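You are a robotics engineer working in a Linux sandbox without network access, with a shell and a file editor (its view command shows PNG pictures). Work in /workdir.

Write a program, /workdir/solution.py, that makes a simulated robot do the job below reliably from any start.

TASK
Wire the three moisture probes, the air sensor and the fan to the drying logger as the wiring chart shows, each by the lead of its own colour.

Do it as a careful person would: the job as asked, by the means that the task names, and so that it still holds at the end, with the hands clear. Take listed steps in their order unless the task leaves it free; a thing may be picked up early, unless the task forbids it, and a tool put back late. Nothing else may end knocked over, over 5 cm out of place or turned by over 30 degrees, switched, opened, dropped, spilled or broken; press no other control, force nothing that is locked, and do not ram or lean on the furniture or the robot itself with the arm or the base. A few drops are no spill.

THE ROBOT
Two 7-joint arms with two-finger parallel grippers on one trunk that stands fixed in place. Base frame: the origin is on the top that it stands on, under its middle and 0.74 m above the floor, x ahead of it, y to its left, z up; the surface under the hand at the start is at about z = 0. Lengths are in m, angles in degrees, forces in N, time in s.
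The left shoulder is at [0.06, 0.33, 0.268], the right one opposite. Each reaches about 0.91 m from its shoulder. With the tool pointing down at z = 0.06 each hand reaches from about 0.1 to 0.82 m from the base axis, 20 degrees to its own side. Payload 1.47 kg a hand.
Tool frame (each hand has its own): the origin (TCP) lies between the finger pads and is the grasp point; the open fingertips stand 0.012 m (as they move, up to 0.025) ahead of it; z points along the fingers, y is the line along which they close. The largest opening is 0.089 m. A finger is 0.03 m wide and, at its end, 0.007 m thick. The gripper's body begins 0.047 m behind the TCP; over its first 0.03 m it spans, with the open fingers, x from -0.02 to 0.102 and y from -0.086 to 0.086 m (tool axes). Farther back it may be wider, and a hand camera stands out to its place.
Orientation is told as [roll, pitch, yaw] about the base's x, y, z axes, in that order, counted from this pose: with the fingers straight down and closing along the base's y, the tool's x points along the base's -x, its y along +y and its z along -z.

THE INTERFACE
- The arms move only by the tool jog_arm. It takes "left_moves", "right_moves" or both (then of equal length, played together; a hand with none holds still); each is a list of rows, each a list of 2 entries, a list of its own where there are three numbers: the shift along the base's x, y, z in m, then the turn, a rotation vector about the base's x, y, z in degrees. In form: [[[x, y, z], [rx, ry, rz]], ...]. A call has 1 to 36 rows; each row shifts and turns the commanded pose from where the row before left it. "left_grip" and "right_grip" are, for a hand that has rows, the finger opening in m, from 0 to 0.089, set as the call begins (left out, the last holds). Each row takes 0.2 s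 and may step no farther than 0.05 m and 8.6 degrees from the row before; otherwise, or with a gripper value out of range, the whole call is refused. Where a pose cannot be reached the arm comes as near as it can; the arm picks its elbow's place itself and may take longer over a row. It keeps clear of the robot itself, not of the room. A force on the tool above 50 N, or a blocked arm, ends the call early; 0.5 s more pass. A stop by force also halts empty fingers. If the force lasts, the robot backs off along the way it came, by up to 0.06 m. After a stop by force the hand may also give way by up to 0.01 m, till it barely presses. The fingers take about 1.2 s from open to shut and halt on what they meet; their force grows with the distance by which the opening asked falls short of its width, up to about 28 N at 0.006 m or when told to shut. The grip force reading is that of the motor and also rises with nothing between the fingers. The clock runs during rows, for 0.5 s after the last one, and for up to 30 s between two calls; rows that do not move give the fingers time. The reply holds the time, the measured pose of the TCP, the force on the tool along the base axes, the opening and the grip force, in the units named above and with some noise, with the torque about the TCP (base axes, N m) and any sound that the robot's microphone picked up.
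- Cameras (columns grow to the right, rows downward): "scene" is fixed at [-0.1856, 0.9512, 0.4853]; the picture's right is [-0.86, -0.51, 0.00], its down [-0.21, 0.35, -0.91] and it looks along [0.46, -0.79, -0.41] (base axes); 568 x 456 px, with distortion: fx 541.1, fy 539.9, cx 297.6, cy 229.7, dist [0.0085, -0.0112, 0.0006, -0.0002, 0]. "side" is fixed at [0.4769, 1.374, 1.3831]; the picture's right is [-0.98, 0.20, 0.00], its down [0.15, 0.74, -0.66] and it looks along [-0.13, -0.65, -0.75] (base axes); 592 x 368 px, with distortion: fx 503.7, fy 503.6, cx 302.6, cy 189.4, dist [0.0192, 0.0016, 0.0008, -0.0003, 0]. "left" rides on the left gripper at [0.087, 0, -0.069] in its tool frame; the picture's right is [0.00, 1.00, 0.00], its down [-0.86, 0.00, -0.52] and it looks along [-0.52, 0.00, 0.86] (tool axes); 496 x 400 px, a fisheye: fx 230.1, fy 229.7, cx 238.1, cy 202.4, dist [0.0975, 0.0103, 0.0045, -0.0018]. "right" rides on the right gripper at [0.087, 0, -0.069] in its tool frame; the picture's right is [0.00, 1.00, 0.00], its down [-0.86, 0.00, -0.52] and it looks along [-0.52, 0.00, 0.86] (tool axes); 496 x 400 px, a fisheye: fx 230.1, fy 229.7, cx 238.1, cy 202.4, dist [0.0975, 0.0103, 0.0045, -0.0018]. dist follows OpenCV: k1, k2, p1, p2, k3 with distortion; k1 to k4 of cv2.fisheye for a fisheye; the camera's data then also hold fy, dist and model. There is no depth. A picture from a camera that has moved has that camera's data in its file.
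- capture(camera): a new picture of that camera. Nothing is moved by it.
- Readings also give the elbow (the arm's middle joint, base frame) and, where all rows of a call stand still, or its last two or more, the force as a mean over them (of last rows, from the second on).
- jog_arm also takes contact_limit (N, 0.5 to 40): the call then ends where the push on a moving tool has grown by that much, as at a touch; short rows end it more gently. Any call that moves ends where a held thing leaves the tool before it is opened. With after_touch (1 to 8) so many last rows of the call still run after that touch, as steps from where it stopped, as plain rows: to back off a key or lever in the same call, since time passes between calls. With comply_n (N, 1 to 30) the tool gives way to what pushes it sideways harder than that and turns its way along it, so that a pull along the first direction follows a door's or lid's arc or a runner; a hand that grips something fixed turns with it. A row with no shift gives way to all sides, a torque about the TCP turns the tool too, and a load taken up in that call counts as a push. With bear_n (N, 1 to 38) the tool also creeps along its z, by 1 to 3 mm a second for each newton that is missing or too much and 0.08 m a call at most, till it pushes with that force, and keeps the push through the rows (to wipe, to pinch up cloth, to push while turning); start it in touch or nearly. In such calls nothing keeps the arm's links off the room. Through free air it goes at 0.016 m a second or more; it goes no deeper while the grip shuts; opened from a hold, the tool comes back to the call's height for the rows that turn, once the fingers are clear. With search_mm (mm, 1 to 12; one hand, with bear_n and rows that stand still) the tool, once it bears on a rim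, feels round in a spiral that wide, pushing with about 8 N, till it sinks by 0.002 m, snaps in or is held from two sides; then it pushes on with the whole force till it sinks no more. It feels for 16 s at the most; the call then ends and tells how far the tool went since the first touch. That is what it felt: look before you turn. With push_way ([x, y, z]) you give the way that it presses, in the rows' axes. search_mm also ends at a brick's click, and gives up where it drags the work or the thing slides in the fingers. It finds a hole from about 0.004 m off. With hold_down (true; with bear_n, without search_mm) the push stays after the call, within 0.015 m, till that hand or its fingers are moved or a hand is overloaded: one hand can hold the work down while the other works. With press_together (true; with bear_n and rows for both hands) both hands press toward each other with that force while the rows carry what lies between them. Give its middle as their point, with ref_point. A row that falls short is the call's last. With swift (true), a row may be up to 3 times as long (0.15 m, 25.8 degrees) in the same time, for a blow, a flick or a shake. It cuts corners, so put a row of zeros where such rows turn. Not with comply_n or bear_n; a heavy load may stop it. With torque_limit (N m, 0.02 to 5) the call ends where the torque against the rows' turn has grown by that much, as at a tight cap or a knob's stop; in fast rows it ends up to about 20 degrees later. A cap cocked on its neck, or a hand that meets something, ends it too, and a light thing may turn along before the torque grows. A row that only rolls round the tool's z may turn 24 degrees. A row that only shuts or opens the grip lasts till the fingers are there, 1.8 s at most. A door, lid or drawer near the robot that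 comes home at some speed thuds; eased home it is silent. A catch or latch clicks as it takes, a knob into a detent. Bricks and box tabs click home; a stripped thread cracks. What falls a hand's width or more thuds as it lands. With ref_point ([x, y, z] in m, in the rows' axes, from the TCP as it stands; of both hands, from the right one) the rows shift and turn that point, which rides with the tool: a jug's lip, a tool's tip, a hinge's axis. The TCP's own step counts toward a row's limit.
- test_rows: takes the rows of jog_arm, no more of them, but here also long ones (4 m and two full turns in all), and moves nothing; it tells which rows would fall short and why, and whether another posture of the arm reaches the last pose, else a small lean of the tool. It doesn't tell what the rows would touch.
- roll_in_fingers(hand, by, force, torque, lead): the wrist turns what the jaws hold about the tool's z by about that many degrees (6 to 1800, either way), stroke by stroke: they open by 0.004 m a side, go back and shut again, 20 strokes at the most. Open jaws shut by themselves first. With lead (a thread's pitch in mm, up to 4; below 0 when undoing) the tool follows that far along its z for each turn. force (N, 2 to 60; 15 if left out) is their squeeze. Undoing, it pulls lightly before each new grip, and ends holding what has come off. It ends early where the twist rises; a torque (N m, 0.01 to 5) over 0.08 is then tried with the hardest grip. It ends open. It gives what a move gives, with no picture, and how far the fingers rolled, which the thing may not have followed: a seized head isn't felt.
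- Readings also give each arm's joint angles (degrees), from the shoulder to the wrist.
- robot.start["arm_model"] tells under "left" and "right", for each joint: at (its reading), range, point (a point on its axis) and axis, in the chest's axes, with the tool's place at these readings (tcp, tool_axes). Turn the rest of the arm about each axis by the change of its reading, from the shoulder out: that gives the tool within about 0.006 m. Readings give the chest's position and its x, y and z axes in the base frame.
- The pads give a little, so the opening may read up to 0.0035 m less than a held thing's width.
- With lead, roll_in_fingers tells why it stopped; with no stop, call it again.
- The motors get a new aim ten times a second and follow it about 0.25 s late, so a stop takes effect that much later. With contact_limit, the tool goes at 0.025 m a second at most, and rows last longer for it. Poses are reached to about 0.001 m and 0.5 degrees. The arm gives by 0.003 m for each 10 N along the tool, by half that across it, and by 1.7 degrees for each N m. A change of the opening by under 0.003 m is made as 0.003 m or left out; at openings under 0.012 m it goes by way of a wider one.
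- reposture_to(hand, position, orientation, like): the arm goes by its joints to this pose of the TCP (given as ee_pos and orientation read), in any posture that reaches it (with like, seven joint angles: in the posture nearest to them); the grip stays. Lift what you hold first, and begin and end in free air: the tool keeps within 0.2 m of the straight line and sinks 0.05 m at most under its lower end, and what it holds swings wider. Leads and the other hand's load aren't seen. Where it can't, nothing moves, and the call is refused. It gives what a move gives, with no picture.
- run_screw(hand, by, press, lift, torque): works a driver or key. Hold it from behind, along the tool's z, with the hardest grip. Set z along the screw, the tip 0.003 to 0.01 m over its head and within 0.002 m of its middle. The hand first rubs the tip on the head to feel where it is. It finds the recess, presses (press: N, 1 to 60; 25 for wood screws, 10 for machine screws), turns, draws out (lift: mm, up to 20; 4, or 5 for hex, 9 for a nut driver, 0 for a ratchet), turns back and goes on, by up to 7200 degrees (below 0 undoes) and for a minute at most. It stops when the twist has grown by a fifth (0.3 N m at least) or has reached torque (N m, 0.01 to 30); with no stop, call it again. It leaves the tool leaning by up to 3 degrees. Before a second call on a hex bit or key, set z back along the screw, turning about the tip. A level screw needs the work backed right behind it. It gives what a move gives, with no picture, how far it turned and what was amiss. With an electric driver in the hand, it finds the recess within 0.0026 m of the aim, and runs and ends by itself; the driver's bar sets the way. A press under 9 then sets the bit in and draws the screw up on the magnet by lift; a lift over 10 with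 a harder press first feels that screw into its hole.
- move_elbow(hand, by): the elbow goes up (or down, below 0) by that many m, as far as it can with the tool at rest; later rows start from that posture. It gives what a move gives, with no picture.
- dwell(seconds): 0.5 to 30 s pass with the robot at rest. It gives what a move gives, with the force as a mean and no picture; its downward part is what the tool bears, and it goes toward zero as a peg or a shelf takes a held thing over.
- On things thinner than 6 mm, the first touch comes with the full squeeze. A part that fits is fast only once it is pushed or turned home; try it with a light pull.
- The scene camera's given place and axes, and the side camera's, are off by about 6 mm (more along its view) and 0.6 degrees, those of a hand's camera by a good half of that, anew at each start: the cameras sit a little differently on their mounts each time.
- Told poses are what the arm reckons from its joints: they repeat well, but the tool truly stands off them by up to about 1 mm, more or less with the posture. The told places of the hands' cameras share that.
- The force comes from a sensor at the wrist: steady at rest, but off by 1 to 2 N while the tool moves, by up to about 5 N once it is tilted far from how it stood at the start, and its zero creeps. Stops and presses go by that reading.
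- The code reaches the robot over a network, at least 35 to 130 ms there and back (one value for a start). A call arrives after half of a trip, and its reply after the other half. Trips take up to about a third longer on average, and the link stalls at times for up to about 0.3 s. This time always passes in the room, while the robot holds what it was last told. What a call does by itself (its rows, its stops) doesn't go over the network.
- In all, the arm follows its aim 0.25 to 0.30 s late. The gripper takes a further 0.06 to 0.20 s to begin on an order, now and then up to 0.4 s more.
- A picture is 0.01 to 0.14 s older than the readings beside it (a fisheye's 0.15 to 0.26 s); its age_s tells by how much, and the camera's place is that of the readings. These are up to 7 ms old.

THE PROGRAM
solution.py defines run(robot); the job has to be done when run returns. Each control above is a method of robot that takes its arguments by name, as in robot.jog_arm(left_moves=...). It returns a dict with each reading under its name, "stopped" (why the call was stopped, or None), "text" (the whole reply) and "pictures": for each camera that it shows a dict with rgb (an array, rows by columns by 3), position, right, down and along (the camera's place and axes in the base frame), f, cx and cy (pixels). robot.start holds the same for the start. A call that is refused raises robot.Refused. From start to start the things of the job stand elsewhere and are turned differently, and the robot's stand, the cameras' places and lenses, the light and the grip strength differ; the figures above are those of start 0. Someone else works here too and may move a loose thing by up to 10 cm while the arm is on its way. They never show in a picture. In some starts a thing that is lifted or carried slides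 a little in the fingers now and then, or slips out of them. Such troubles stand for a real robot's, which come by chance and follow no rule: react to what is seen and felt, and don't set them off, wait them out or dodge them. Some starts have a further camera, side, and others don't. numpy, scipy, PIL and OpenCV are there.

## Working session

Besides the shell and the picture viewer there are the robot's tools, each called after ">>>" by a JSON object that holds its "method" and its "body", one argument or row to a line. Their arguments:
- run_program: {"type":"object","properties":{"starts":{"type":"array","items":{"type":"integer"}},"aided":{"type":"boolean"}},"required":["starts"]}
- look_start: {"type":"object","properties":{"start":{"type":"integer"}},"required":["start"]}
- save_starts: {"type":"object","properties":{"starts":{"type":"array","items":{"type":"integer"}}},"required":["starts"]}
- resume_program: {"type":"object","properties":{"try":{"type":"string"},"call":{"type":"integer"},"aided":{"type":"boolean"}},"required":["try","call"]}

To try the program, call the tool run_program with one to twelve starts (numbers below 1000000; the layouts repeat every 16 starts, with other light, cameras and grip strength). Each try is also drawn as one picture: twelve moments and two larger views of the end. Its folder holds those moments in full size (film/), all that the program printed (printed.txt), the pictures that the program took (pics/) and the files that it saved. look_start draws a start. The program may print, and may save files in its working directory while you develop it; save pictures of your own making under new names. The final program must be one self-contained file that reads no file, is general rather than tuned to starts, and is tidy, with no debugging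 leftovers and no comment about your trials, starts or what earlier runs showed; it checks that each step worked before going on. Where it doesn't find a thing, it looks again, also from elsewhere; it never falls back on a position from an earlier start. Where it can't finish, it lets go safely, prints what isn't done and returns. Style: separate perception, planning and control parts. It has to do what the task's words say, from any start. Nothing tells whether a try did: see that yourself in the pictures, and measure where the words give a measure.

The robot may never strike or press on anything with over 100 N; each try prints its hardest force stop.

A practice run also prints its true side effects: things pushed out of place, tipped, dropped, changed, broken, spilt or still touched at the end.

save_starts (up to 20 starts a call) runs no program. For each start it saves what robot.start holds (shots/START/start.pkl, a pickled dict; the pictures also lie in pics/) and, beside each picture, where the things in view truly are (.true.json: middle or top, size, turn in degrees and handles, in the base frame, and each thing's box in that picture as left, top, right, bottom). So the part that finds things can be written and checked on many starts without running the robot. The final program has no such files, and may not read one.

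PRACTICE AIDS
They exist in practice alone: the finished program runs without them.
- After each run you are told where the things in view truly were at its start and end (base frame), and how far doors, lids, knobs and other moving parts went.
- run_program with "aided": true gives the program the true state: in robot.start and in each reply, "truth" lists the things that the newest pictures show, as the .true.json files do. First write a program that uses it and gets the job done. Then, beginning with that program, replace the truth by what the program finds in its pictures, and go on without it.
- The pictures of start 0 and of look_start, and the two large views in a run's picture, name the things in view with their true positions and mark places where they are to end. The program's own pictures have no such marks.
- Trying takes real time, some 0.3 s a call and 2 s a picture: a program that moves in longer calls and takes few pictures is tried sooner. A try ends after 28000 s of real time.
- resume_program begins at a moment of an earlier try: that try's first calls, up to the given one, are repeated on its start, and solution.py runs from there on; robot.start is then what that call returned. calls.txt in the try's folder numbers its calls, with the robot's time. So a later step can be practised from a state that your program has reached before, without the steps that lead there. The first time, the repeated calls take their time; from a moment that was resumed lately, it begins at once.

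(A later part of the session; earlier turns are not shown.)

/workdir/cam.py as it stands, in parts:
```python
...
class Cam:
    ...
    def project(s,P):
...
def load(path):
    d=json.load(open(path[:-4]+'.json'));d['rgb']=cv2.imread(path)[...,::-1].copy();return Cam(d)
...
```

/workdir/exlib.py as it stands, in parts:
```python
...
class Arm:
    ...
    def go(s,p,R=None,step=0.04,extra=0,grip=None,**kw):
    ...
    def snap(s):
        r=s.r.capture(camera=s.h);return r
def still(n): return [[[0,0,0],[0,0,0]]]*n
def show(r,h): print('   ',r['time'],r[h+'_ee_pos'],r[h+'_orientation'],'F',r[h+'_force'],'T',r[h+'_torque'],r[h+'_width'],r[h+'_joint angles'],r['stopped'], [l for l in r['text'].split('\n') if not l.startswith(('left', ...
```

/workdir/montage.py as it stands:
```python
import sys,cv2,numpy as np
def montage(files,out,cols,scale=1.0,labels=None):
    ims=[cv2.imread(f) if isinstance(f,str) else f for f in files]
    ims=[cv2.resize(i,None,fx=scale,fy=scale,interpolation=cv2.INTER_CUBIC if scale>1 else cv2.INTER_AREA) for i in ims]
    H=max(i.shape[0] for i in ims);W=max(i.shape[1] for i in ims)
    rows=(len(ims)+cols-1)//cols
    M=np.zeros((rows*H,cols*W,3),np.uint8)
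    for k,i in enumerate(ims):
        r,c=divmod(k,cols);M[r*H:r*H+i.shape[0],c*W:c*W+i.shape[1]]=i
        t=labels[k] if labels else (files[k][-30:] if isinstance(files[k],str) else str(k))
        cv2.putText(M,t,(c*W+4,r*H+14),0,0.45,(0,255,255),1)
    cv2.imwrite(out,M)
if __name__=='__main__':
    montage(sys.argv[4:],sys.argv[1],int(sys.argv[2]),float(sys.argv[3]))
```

View /workdir/tmp/a.png

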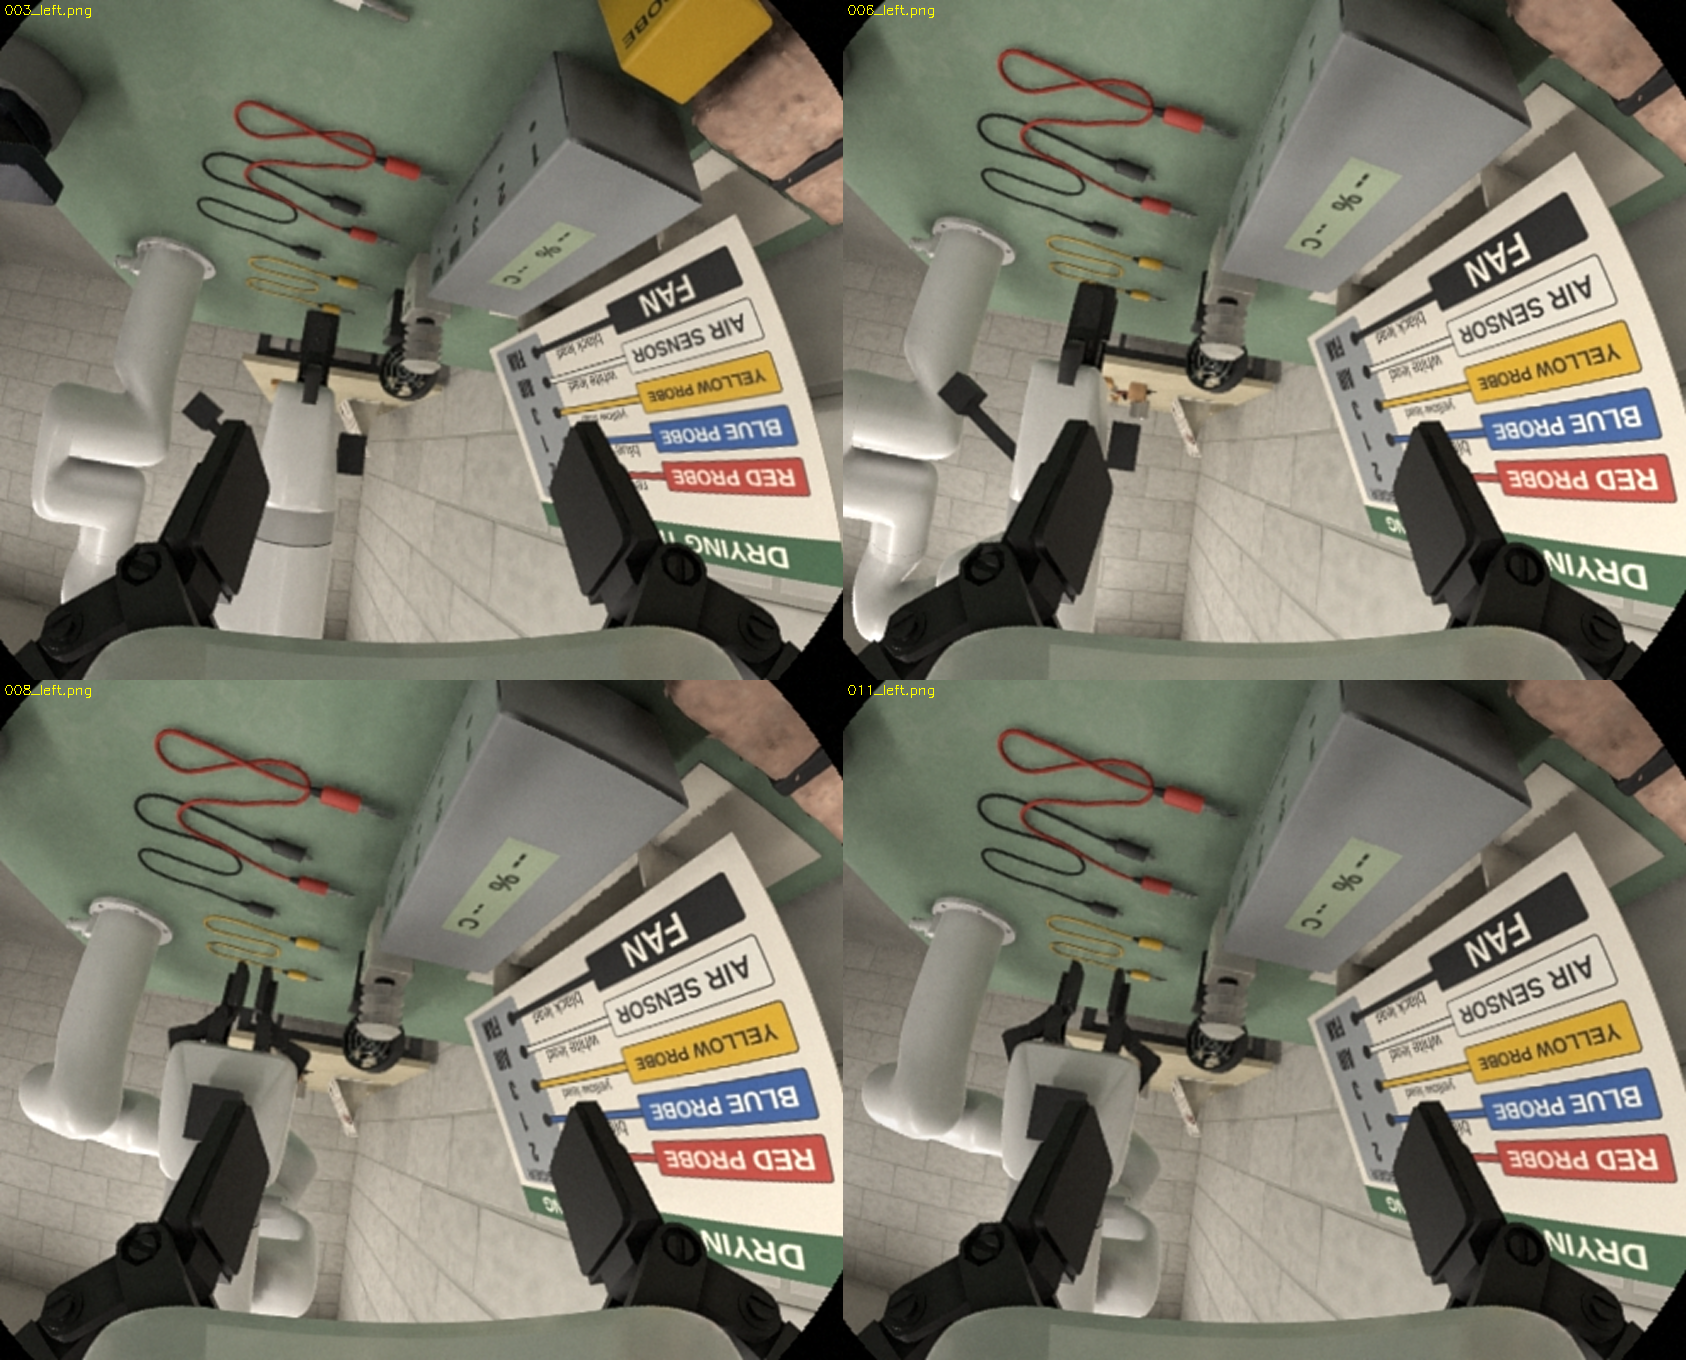

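View /workdir/tmp/b.png

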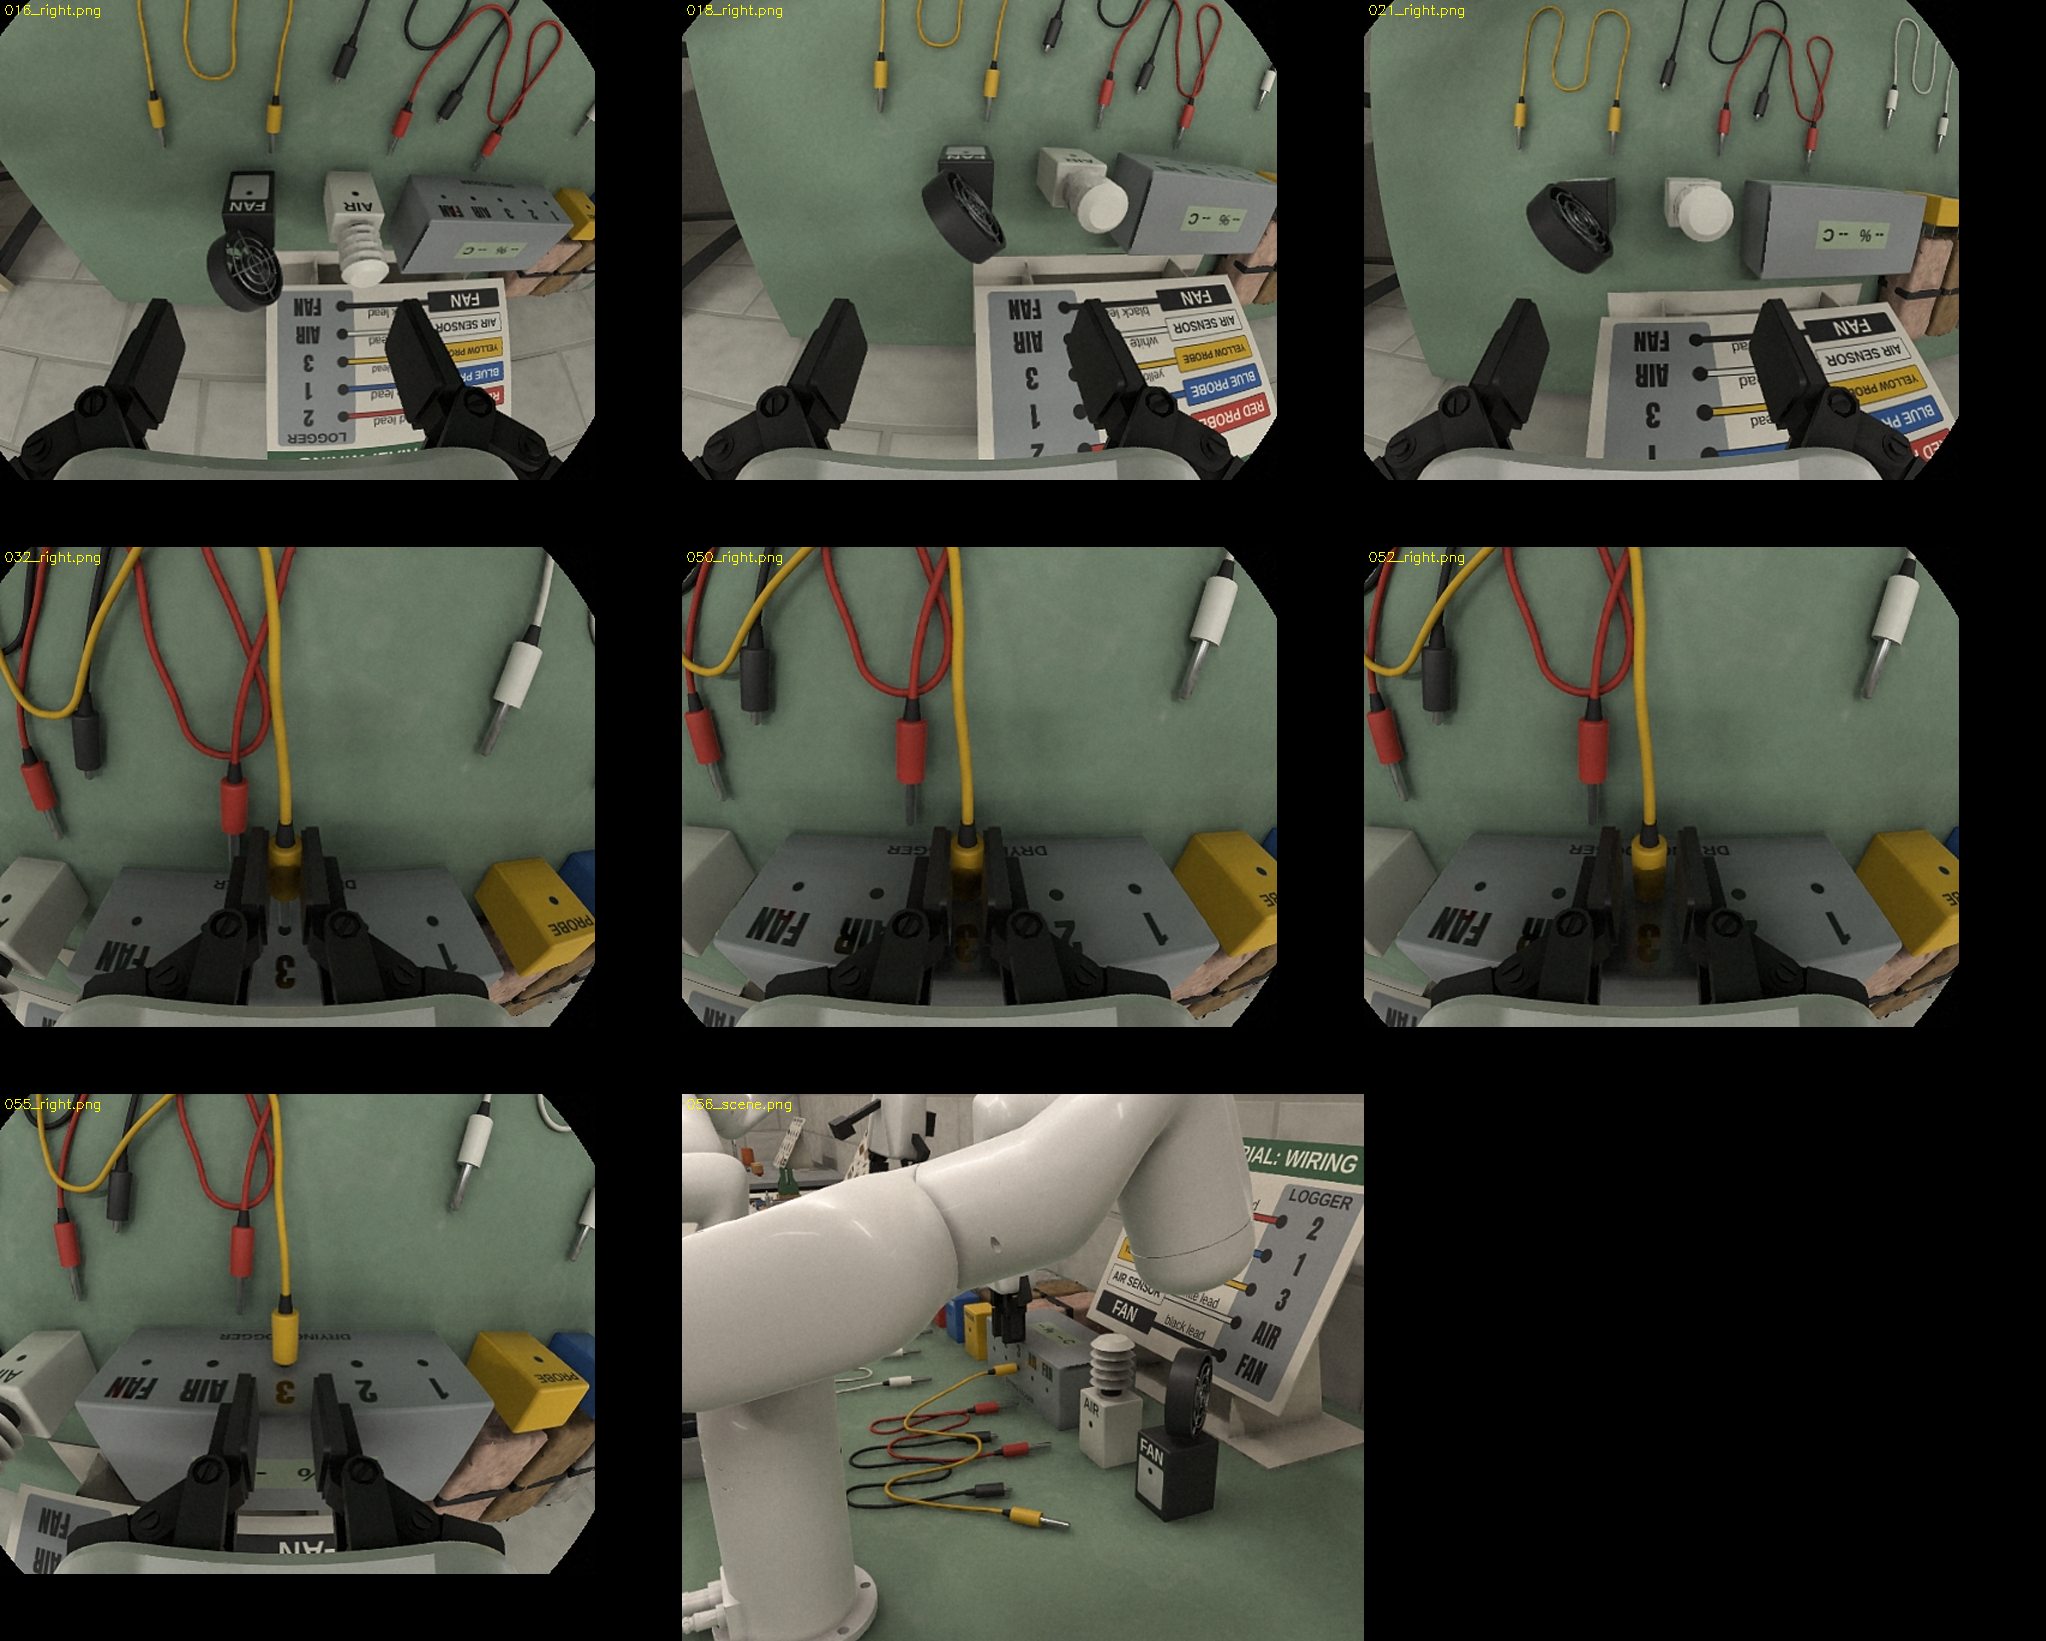

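```bash
cd /workdir; cat >> cam.py <<'E'
from scipy.spatial.transform import Rotation as Rot
def cal(c,x):
    c.p=c.p+c.R@np.array(x[:3]);c.R=c.R@Rot.from_rotvec(np.radians(x[3:])).as_matrix();return c
def plane(c,o,eu,ev,ur,vr,res,grid=0.02):
    V,U=np.meshgrid(np.arange(vr[1],vr[0],-res),np.arange(ur[0],ur[1],res),indexing='ij')
    uv=c.project(np.array(o)+U[...,None]*np.array(eu)+V[...,None]*np.array(ev)).astype(np.float32)
    im=cv2.remap(c.rgb,uv[...,0],uv[...,1],cv2.INTER_CUBIC)[...,::-1].copy()
    if grid:
        for u in np.arange(np.ceil(ur[0]/grid)*grid,ur[1],grid):
            for v in np.arange(np.ceil(vr[0]/grid)*grid,vr[1],grid):
                cv2.circle(im,(int((u-ur[0])/res),int((vr[1]-v)/res)),1,(0,0,255),-1)
            cv2.putText(im,'%d'%round(u*1000),(int((u-ur[0])/res)-10,im.shape[0]-3),0,0.35,(0,255,255),1)
        for v in np.arange(np.ceil(vr[0]/grid)*grid,vr[1],grid):cv2.putText(im,'%d'%round(v*1000),(0,int((vr[1]-v)/res)+4),0,0.35,(0,255,255),1)
    return im
E
cat > t3.py <<'E'
from cam import *
import montage
D='runs/003_start1/pics/'
xr=[-0.0003,-0.0017,0.0036,-.32,.27,-.03];xl=[0,-.0015,.0023,-.34,-.31,-.3]
a=cal(load(D+'003_left.png'),xl);b=cal(load(D+'006_left.png'),xl);c=cal(load(D+'008_left.png'),xl)
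ims=[plane(a,[.3,-.12+0.0,.15],[1,0,0],[0,0,1],(-.13,.1),(-.04,.2),.0005),plane(b,[.3,-.12+0.0,.15],[1,0,0],[0,0,1],(-.13,.1),(-.04,.2),.0005),plane(c,[.3,-.12+0.0,.15],[1,0,0],[0,0,1],(-.11,.12),(-.04,.2),.0005)]
ims+=[plane(cal(load(D+'021_right.png'),xr),[0,0,0.13],[1,0,0],[0,1,0],(.34,.54),(-.39,-.15),.0005),plane(cal(load(D+'018_right.png'),xr),[0,0,0.13],[1,0,0],[0,1,0],(.34,.54),(-.39,-.15),.0005),plane(cal(load('runs/002_start1/pics/019_right.png'),xr),[0.427,0,0],[0,-1,0],[0,0,1],(.15,.38),(-.02,.22),.0005)]
montage.montage(ims,'tmp/a.png',3)
E
python3 t3.py; grep -c . runs/003_start1/printed.txt
```

```text
35
```

View /workdir/tmp/a.png

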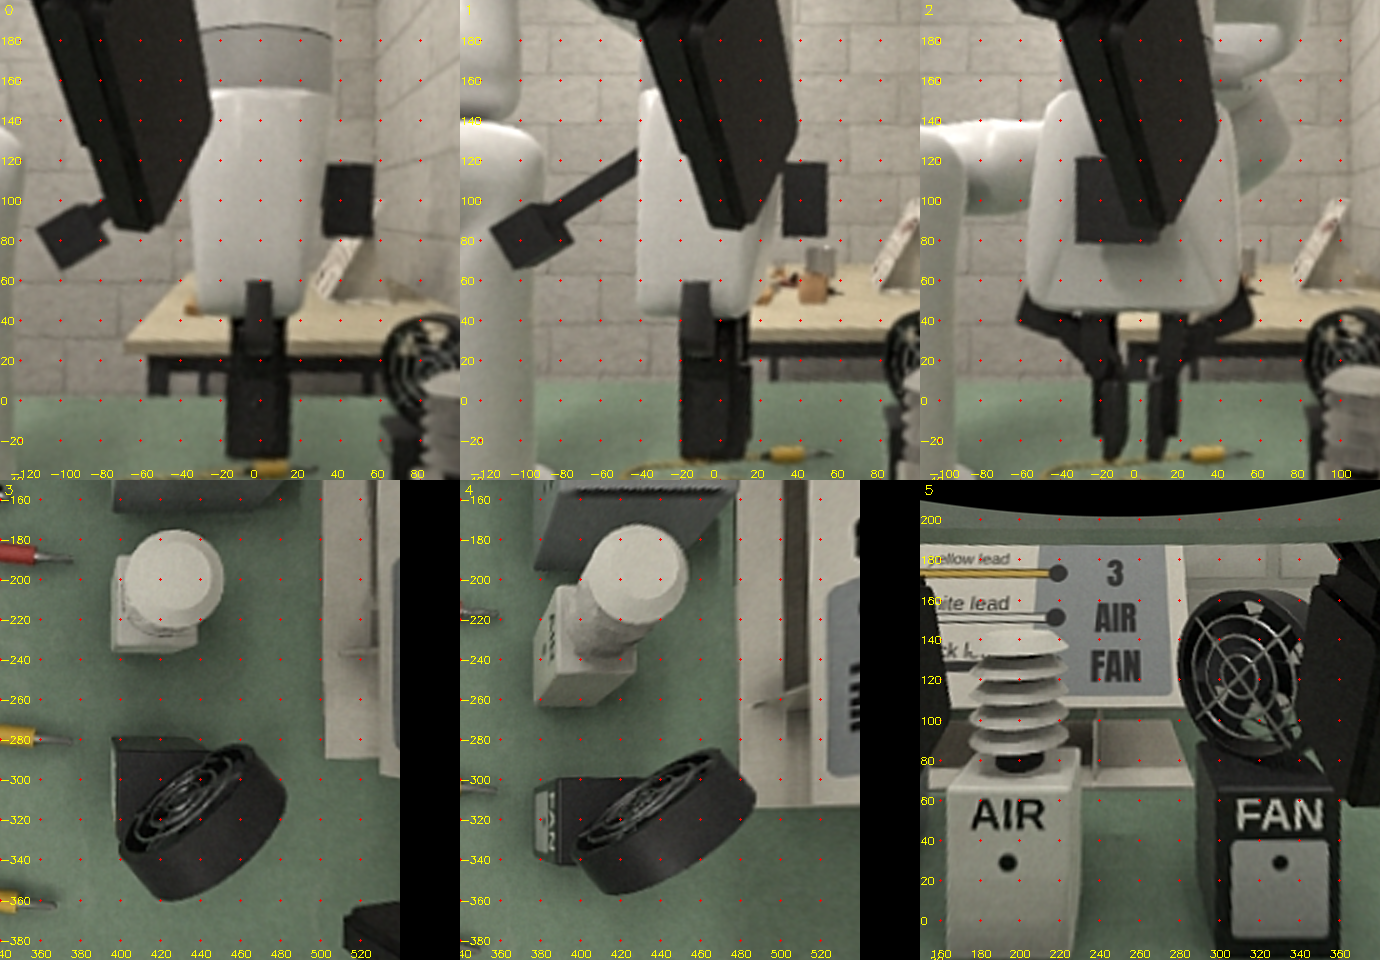

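```bash
cd /workdir; cat > kin.py <<'E'
import numpy as np, pickle
from scipy.spatial.transform import Rotation as Rot
R0=np.diag([-1.,1,-1])
def rpy(r,p,y): return Rot.from_euler('xyz',[r,p,y],degrees=True).as_matrix()@R0
def rod(a,t):
    K=np.array([[0,-a[2],a[1]],[a[2],0,-a[0]],[-a[1],a[0],0]]);return np.eye(3)+np.sin(t)*K+(1-np.cos(t))*K@K
class Kin:
    def __init__(s,start,h):
        m=start['arm_model'][h];s.q0=np.radians(m['at']);s.lim=np.radians(m['range']);c=np.array(start['chest position'])
        s.pt=np.array(m['point'])+c;s.ax=np.array(m['axis']);s.ax/=np.linalg.norm(s.ax,axis=1,keepdims=True);s.tcp=np.array(m['tcp'])+c;s.T=np.array(m['tool_axes']).T
    def fk(s,q):
        R=np.eye(3);t=np.zeros(3);P=[];A=[]
        for i in range(7):
            p=R@s.pt[i]+t;a=R@s.ax[i];P.append(p);A.append(a)
            Q=rod(a,q[i]-s.q0[i]);R=Q@R;t=Q@(t-p)+p
        return R@s.tcp+t,R@s.T,np.array(P),np.array(A)
    def ik(s,p,R,q,it=60,null=True,margin=np.radians(6)):
        q=q.copy()
        for k in range(it):
            x,T,P,A=s.fk(q);e=np.r_[p-x,0.3*Rot.from_matrix(R@T.T).as_rotvec()]
            J=np.r_[np.cross(A,x-P).T,0.3*A.T]
            if np.linalg.norm(e)<1e-4 and not null:break
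            dq=J.T@np.linalg.solve(J@J.T+1e-4*np.eye(6),e)
            q=np.clip(q+dq*min(1,0.4/(np.abs(dq).max()+1e-9)),s.lim[:,0]+margin,s.lim[:,1]-margin)
        x,T,P,A=s.fk(q)
        return q,np.linalg.norm(p-x)+0.3*np.linalg.norm(Rot.from_matrix(R@T.T).as_rotvec()),P
E
cat > t4.py <<'E'
from kin import *
np.set_printoptions(suppress=True,precision=3,linewidth=200)
d=pickle.load(open('shots/1/start.pkl','rb'))
K=Kin(d,'right')
print(K.fk(np.radians([49.2, -14.5, -48.7, 169.1, -28.1, 23.2, -146.1]))[:3])
print(K.fk(np.zeros(7)))
print(Kin(d,'left').fk(np.zeros(7)))
rng=np.random.default_rng(0)
for pitch in (0,-20):
  for y in (-0.3,-0.1,0,0.1,0.3,0.55):
    sols=[]
    for k in range(150):
        q,e,P=K.ik(np.array([0.38,-0.33+y,0.064]),rpy(0,pitch,0),rng.uniform(K.lim[:,0],K.lim[:,1]),null=False)
        if e<1e-3 and abs(q[2])<np.pi/2+0.3:sols.append((P[3][2],q))
    print('pitch',pitch,'yrel',y)
    for name,f in dict(neg=lambda q:q[6]<-1.57,pos=lambda q:q[6]>1.57,mid=lambda q:abs(q[6])<=1.57).items():
        c=[s for s in sols if f(s[1])]
        if c: z,q=max(c,key=lambda s:s[0]);print('   ',name,round(z,3),np.degrees(q).round(0))
E
python3 t4.py
```

```text
(array([ 0.322, -0.29 ,  0.025]), array([[-0.994,  0.11 , -0.002],
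       [ 0.11 ,  0.994,  0.003],
       [ 0.002,  0.002, -1.   ]]), array([[ 0.06 , -0.33 ,  0.268],
       [ 0.06 , -0.33 ,  0.268],
       [ 0.012, -0.385,  0.552],
       [ 0.064, -0.386,  0.56 ],
       [ 0.256, -0.326,  0.272],
       [ 0.256, -0.326,  0.272],
       [ 0.323, -0.29 ,  0.175]]))
(array([-0.041, -0.33 ,  1.15 ]), array([[-1.,  0., -0.],
       [-0., -1., -0.],
       [-0., -0.,  1.]]), array([[ 0.06 , -0.33 ,  0.268],
       [ 0.06 , -0.33 ,  0.268],
       [ 0.06 , -0.33 ,  0.561],
       [ 0.113, -0.33 ,  0.561],
       [ 0.035, -0.33 ,  0.904],
       [ 0.035, -0.33 ,  0.904],
       [-0.041, -0.33 ,  1.001]]), array([[ 0.,  0.,  1.],
       [-0.,  1.,  0.],
       [-0., -0.,  1.],
       [-0.,  1.,  0.],
       [-0., -0.,  1.],
       [ 0.,  1., -0.],
       [-0., -0.,  1.]]))
(array([-0.041,  0.33 ,  1.15 ]), array([[-1., -0., -0.],
       [ 0., -1., -0.],
       [-0., -0.,  1.]]), array([[ 0.06 ,  0.33 ,  0.268],
       [ 0.06 ,  0.33 ,  0.268],
       [ 0.06 ,  0.33 ,  0.561],
       [ 0.113,  0.33 ,  0.561],
       [ 0.035,  0.33 ,  0.904],
       [ 0.035,  0.33 ,  0.904],
       [-0.041,  0.33 ,  1.001]]), array([[ 0.,  0., -1.],
       [-0.,  1.,  0.],
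       [-0., -0., -1.],
       [ 0.,  1.,  0.],
       [-0.,  0., -1.],
       [-0.,  1.,  0.],
       [ 0.,  0., -1.]]))
pitch 0 yrel -0.3
    neg 0.408 [   1.   58.  -72.  104. -119.  -67.  -92.]
    pos 0.545 [-76.  12.  32. 135. -11.  36. 145.]
    mid 0.48 [ -33.   35.  -14.   98. -169.  -49.  -53.]
pitch 0 yrel -0.1
    neg 0.541 [  55.  -24.  -77.  154.  -39.   38. -169.]
    pos 0.565 [-20.  -7.   3. 156.   1.  31. 162.]
    mid 0.53 [   1.   19.  -22.  125. -169.  -39.  -29.]
pitch 0 yrel 0
    neg 0.556 [  55.  -17.  -59.  158.  -27.   34. -161.]
    pos 0.563 [-37. -12.  40. 159.  15.  32. 169.]
    mid 0.536 [-20.  16.  24. 128. 169. -38.  12.]
pitch 0 yrel 0.1
    neg 0.565 [  14.   -7.    3.  156.    1.   31. -163.]
    pos 0.542 [-55. -23.  77. 154.  39.  38. 169.]
    mid 0.53 [ -1.  19.  22. 125. 169. -39.  29.]
pitch 0 yrel 0.3
    neg 0.547 [  42.   10.    1.  135.   -0.   35. -137.]
    pos 0.33 [ -6.  77.  88. 106. 101. -84. 100.]
    mid 0.48 [  53.   35.  -15.   98. -169.  -49.   34.]
pitch 0 yrel 0.55
    neg 0.447 [  54.   43.    8.   83.   -7.   54. -116.]
    mid 0.307 [-165.  -82.  -93.   78.  -81.   89.  -87.]
pitch -20 yrel -0.3
    neg 0.51 [ -35.   26.  -28.  119. -129.  -38. -100.]
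    pos 0.554 [-61.   7.  17. 145.  40.  19.  98.]
    mid 0.551 [ -2.   9. -43. 143.  54.  25.  89.]
pitch -20 yrel -0.1
    neg 0.557 [-141.   -8.  103.  150. -121.  -22.  -91.]
    pos 0.566 [ -5. -12.  -7. 169.  40.   4. 128.]
    mid 0.558 [   5.    4.  -40.  147. -135.  -19.  -76.]
pitch -20 yrel 0
    neg 0.564 [   2.  -15.   -7.  175.  -16.    0. -169.]
    pos 0.564 [ -2. -15.   7. 175.  16.   0. 169.]
    mid 0.562 [ 73.  -2. -69. 147. 169. -14.  13.]
pitch -20 yrel 0.1
    neg 0.566 [  13.  -11.   -2.  168.  -48.    5. -123.]
    pos 0.557 [ 139.   -8. -102.  150.  120.  -23.   92.]
    mid 0.558 [ -6.   4.  41. 147. 134. -19.  76.]
pitch -20 yrel 0.3
    neg 0.554 [ 59.   6. -14. 145. -41.  19. -98.]
    pos 0.508 [ 30.  27.  34. 119. 125. -40. 103.]
    mid 0.552 [  3.   9.  41. 143. -53.  24. -89.]
pitch -20 yrel 0.55
    neg 0.467 [ 68.  38.  -4.  95. -24.  41. -98.]
    mid 0.45 [ 38.  44.  34.  92. -54.  53. -82.]
```

```bash
cd /workdir; sed -n 18,30p runs/003_start1/calls.txt; cat exlib.py - > solution.py <<'E'
def run(robot):
    R=Arm(robot,'right');h='right'
    show(robot.start,h)
    show(robot.move_elbow(hand=h,by=0.3),h)
    R.R=rpy(0,0,0)
    def sync(r):
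        R.p=np.array(r['right_ee_pos']);R.R=rpy(*r['right_orientation'])
    for dy,dz,mode in [(0,0,'bear'),(0,0,'search'),(0.001,0,'bear'),(0,0.001,'bear'),(0.002,0,'search'),(0,-0.002,'search'),(0,0.0035,'search')]:
        print('=====',dy,dz,mode)
        r=R.go([0.345,0.0+dy,0.0637+dz],rpy(0,0,0),extra=3);show(r,h)
        e=np.array([0.345,dy,0.0637+dz])-r['right_ee_pos']
        r=robot.jog_arm(right_moves=[[list(e),[0,0,0]]]+still(2));show(r,h)
        r=robot.jog_arm(right_moves=[[[0.003,0,0],[0,0,0]]]*4,contact_limit=3);show(r,h)
        if mode=='bear':
            for f in (10,20,30):
                r=robot.jog_arm(right_moves=still(10),bear_n=f,push_way=[1,0,0]);show(r,h)
        else:
            r=robot.jog_arm(right_moves=still(10),bear_n=30,push_way=[1,0,0],search_mm=5);show(r,h)
        R.snap()
        r=robot.jog_arm(right_moves=still(3));show(r,h)
        sync(r)
        for k in range(3):
            r=robot.jog_arm(right_moves=[[[-0.003,0,0],[0,0,0]]]*1+still(1));show(r,h)
        r=robot.jog_arm(right_moves=[[[-0.004,0,0],[0,0,0]]]*9+still(2));show(r,h)
        sync(r);R.snap()
E
```

```text
18 28.0 s jog_arm
19 29.6 s jog_arm
20 30.8 s jog_arm
21 32.9 s jog_arm
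22 33.0 s capture
23 34.2 s jog_arm
24 36.5 s jog_arm
25 38.2 s jog_arm
26 38.3 s capture
27 39.5 s jog_arm
28 40.5 s jog_arm
29 41.6 s jog_arm
30 42.8 s jog_arm
```

>>> {"method": "resume_program", "body": {
  "try": "runs/003_start1",
  "call": 25
}}

```text
start 1: the program ran to its end; ended at 180 s after 84 calls; force stops 0; side effects: dt yellow lead a is still touched; picture: runs/004_start1/film.png
truly, at the start (base frame, m): blue lead middle [0.256, 0.405, 0.003]; blue plug middle [0.365, 0.45, 0.007], turned -100.0 degrees; blue plug middle [0.344, 0.326, 0.007], turned -100.0 degrees; white lead middle [0.187, 0.192, 0.003]; white plug middle [0.296, 0.237, 0.007], turned -100.0 degrees; white plug middle [0.275, 0.113, 0.007], turned -100.0 degrees; red lead middle [0.252, -0.052, 0.004]; red plug middle [0.35, -0.028, 0.007], turned -96.0 degrees; red plug middle [0.337, -0.154, 0.007], turned -96.0 degrees; black lead middle [0.197, -0.14, 0.003]; black plug middle [0.3, -0.103, 0.007], turned -105.0 degrees; black plug middle [0.267, -0.225, 0.007], turned -105.0 degrees; yellow lead middle [0.231, -0.345, 0.003]; yellow plug middle [0.337, -0.292, 0.007], turned -96.0 degrees; yellow plug middle [0.324, -0.418, 0.007], turned -96.0 degrees; wiring chart middle [0.647, -0.097, 0.169], turned -89.0 degrees
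truly, at the end (base frame, m): blue lead middle [0.256, 0.405, 0.003]; blue plug middle [0.365, 0.45, 0.007], turned -100.0 degrees; blue plug middle [0.344, 0.326, 0.007], turned -100.0 degrees; white lead middle [0.187, 0.192, 0.003]; white plug middle [0.296, 0.237, 0.007], turned -100.0 degrees; white plug middle [0.275, 0.113, 0.007], turned -100.0 degrees; red lead middle [0.252, -0.052, 0.004]; red plug middle [0.35, -0.028, 0.007], turned -96.0 degrees; red plug middle [0.337, -0.153, 0.007], turned -96.0 degrees; black lead middle [0.197, -0.14, 0.003]; black plug middle [0.3, -0.103, 0.007], turned -105.0 degrees; black plug middle [0.267, -0.225, 0.007], turned -106.0 degrees; yellow lead middle [0.238, -0.119, 0.013]; yellow plug middle [0.35, 0.0, 0.045], turned -90.0 degrees; yellow plug middle [0.288, -0.295, 0.007], turned -136.0 degrees; wiring chart middle [0.647, -0.097, 0.169], turned -89.0 degrees
, -38.7, -111.0, 124.4, -41.7, 51.6, -106.6] None []
    159.5 [0.3381, -0.0012, 0.0644] [0.6, 5.8, 0.1] F [-0.1, -0.1, -0.1] T [0.0, -0.02, 0.02] 0.0141 [155.8, -36.0, -106.4, 130.9, -40.7, 49.6, -102.9] None ['heard: pop']
===== 0 0.0035 search
right t 161.2 want [0.345  0.     0.0672] got [0.3452, 0.001, 0.0672] [0.0, -0.2, 0.0] F [0.0, -0.3, 0.0] T [0.04, 0.0, 0.01] w 0.0141 27.6 None []
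    161.2 [0.3452, 0.001, 0.0672] [0.0, -0.2, 0.0] F [0.0, -0.3, 0.0] T [0.04, 0.0, 0.01] 0.0141 [157.4, -31.2, -107.4, 132.5, -43.5, 46.2, -99.5] None []
    162.5 [0.3447, 0.0, 0.0674] [0.0, -0.2, 0.0] F [-0.1, -0.2, -0.1] T [0.03, -0.02, 0.01] 0.0141 [157.2, -31.1, -107.2, 132.7, -43.4, 46.1, -99.5] None []
    164.0 [0.3501, -0.0001, 0.067] [0.0, -0.1, 0.0] F [-1.2, -0.4, -0.3] T [0.07, -0.07, 0.01] 0.0141 [157.4, -31.7, -107.8, 132.0, -43.8, 46.5, -99.9] stopped in row 4 (right hand): the force on the tool changed by as much as was asked; the commanded pose now lies on the row's line, as far along as the tool got ["stopped in row 4 (right hand): the force on the tool changed by as much as was asked; the commanded pose now lies on the row's line, as far along as the tool got"]
    172.5 [0.3829, -0.0002, 0.0647] [-0.8, 6.9, 0.1] F [-1.5, 0.1, 0.4] T [0.03, -0.06, -0.01] 0.0141 [159.8, -40.7, -111.1, 121.8, -41.4, 55.7, -107.0] stopped in row 10 (right hand): it sank and bears again, or is held from two sides; the commanded pose is now the measured one ['the right tool went since the first touch: [0.033, -0.0002, -0.002]', 'heard: snap', 'stopped in row 10 (right hand): it sank and bears again, or is held from two sides; the commanded pose is now the measured one']
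    173.9 [0.3829, -0.0002, 0.0647] [-0.8, 6.9, 0.1] F [-0.8, -0.5, 0.1] T [0.08, -0.08, 0.0] 0.0141 [159.8, -40.7, -111.1, 121.8, -41.4, 55.7, -107.0] None []
    175.0 [0.3828, -0.0001, 0.0646] [-0.7, 6.8, 0.0] F [4.6, 0.8, -1.9] T [0.04, -0.11, 0.05] 0.0141 [159.7, -40.6, -111.0, 122.0, -41.6, 55.5, -106.7] None []
    176.1 [0.3828, -0.0001, 0.0645] [-0.6, 6.6, 0.0] F [8.5, 1.8, -3.4] T [0.08, -0.11, 0.09] 0.0141 [159.6, -40.5, -111.0, 122.2, -41.7, 55.2, -106.6] None []
    177.2 [0.3827, -0.0002, 0.0644] [-0.4, 6.4, -0.1] F [14.9, 5.0, -6.5] T [0.11, -0.13, 0.18] 0.0141 [159.4, -40.4, -110.8, 122.5, -41.9, 54.8, -106.4] None []
    180.2 [0.3383, -0.0006, 0.0646] [-0.8, 7.0, 0.1] F [-0.1, -0.3, -0.3] T [0.05, -0.02, 0.01] 0.0141 [157.0, -38.0, -106.6, 128.9, -41.0, 52.8, -102.7] None ['heard: pop']
```

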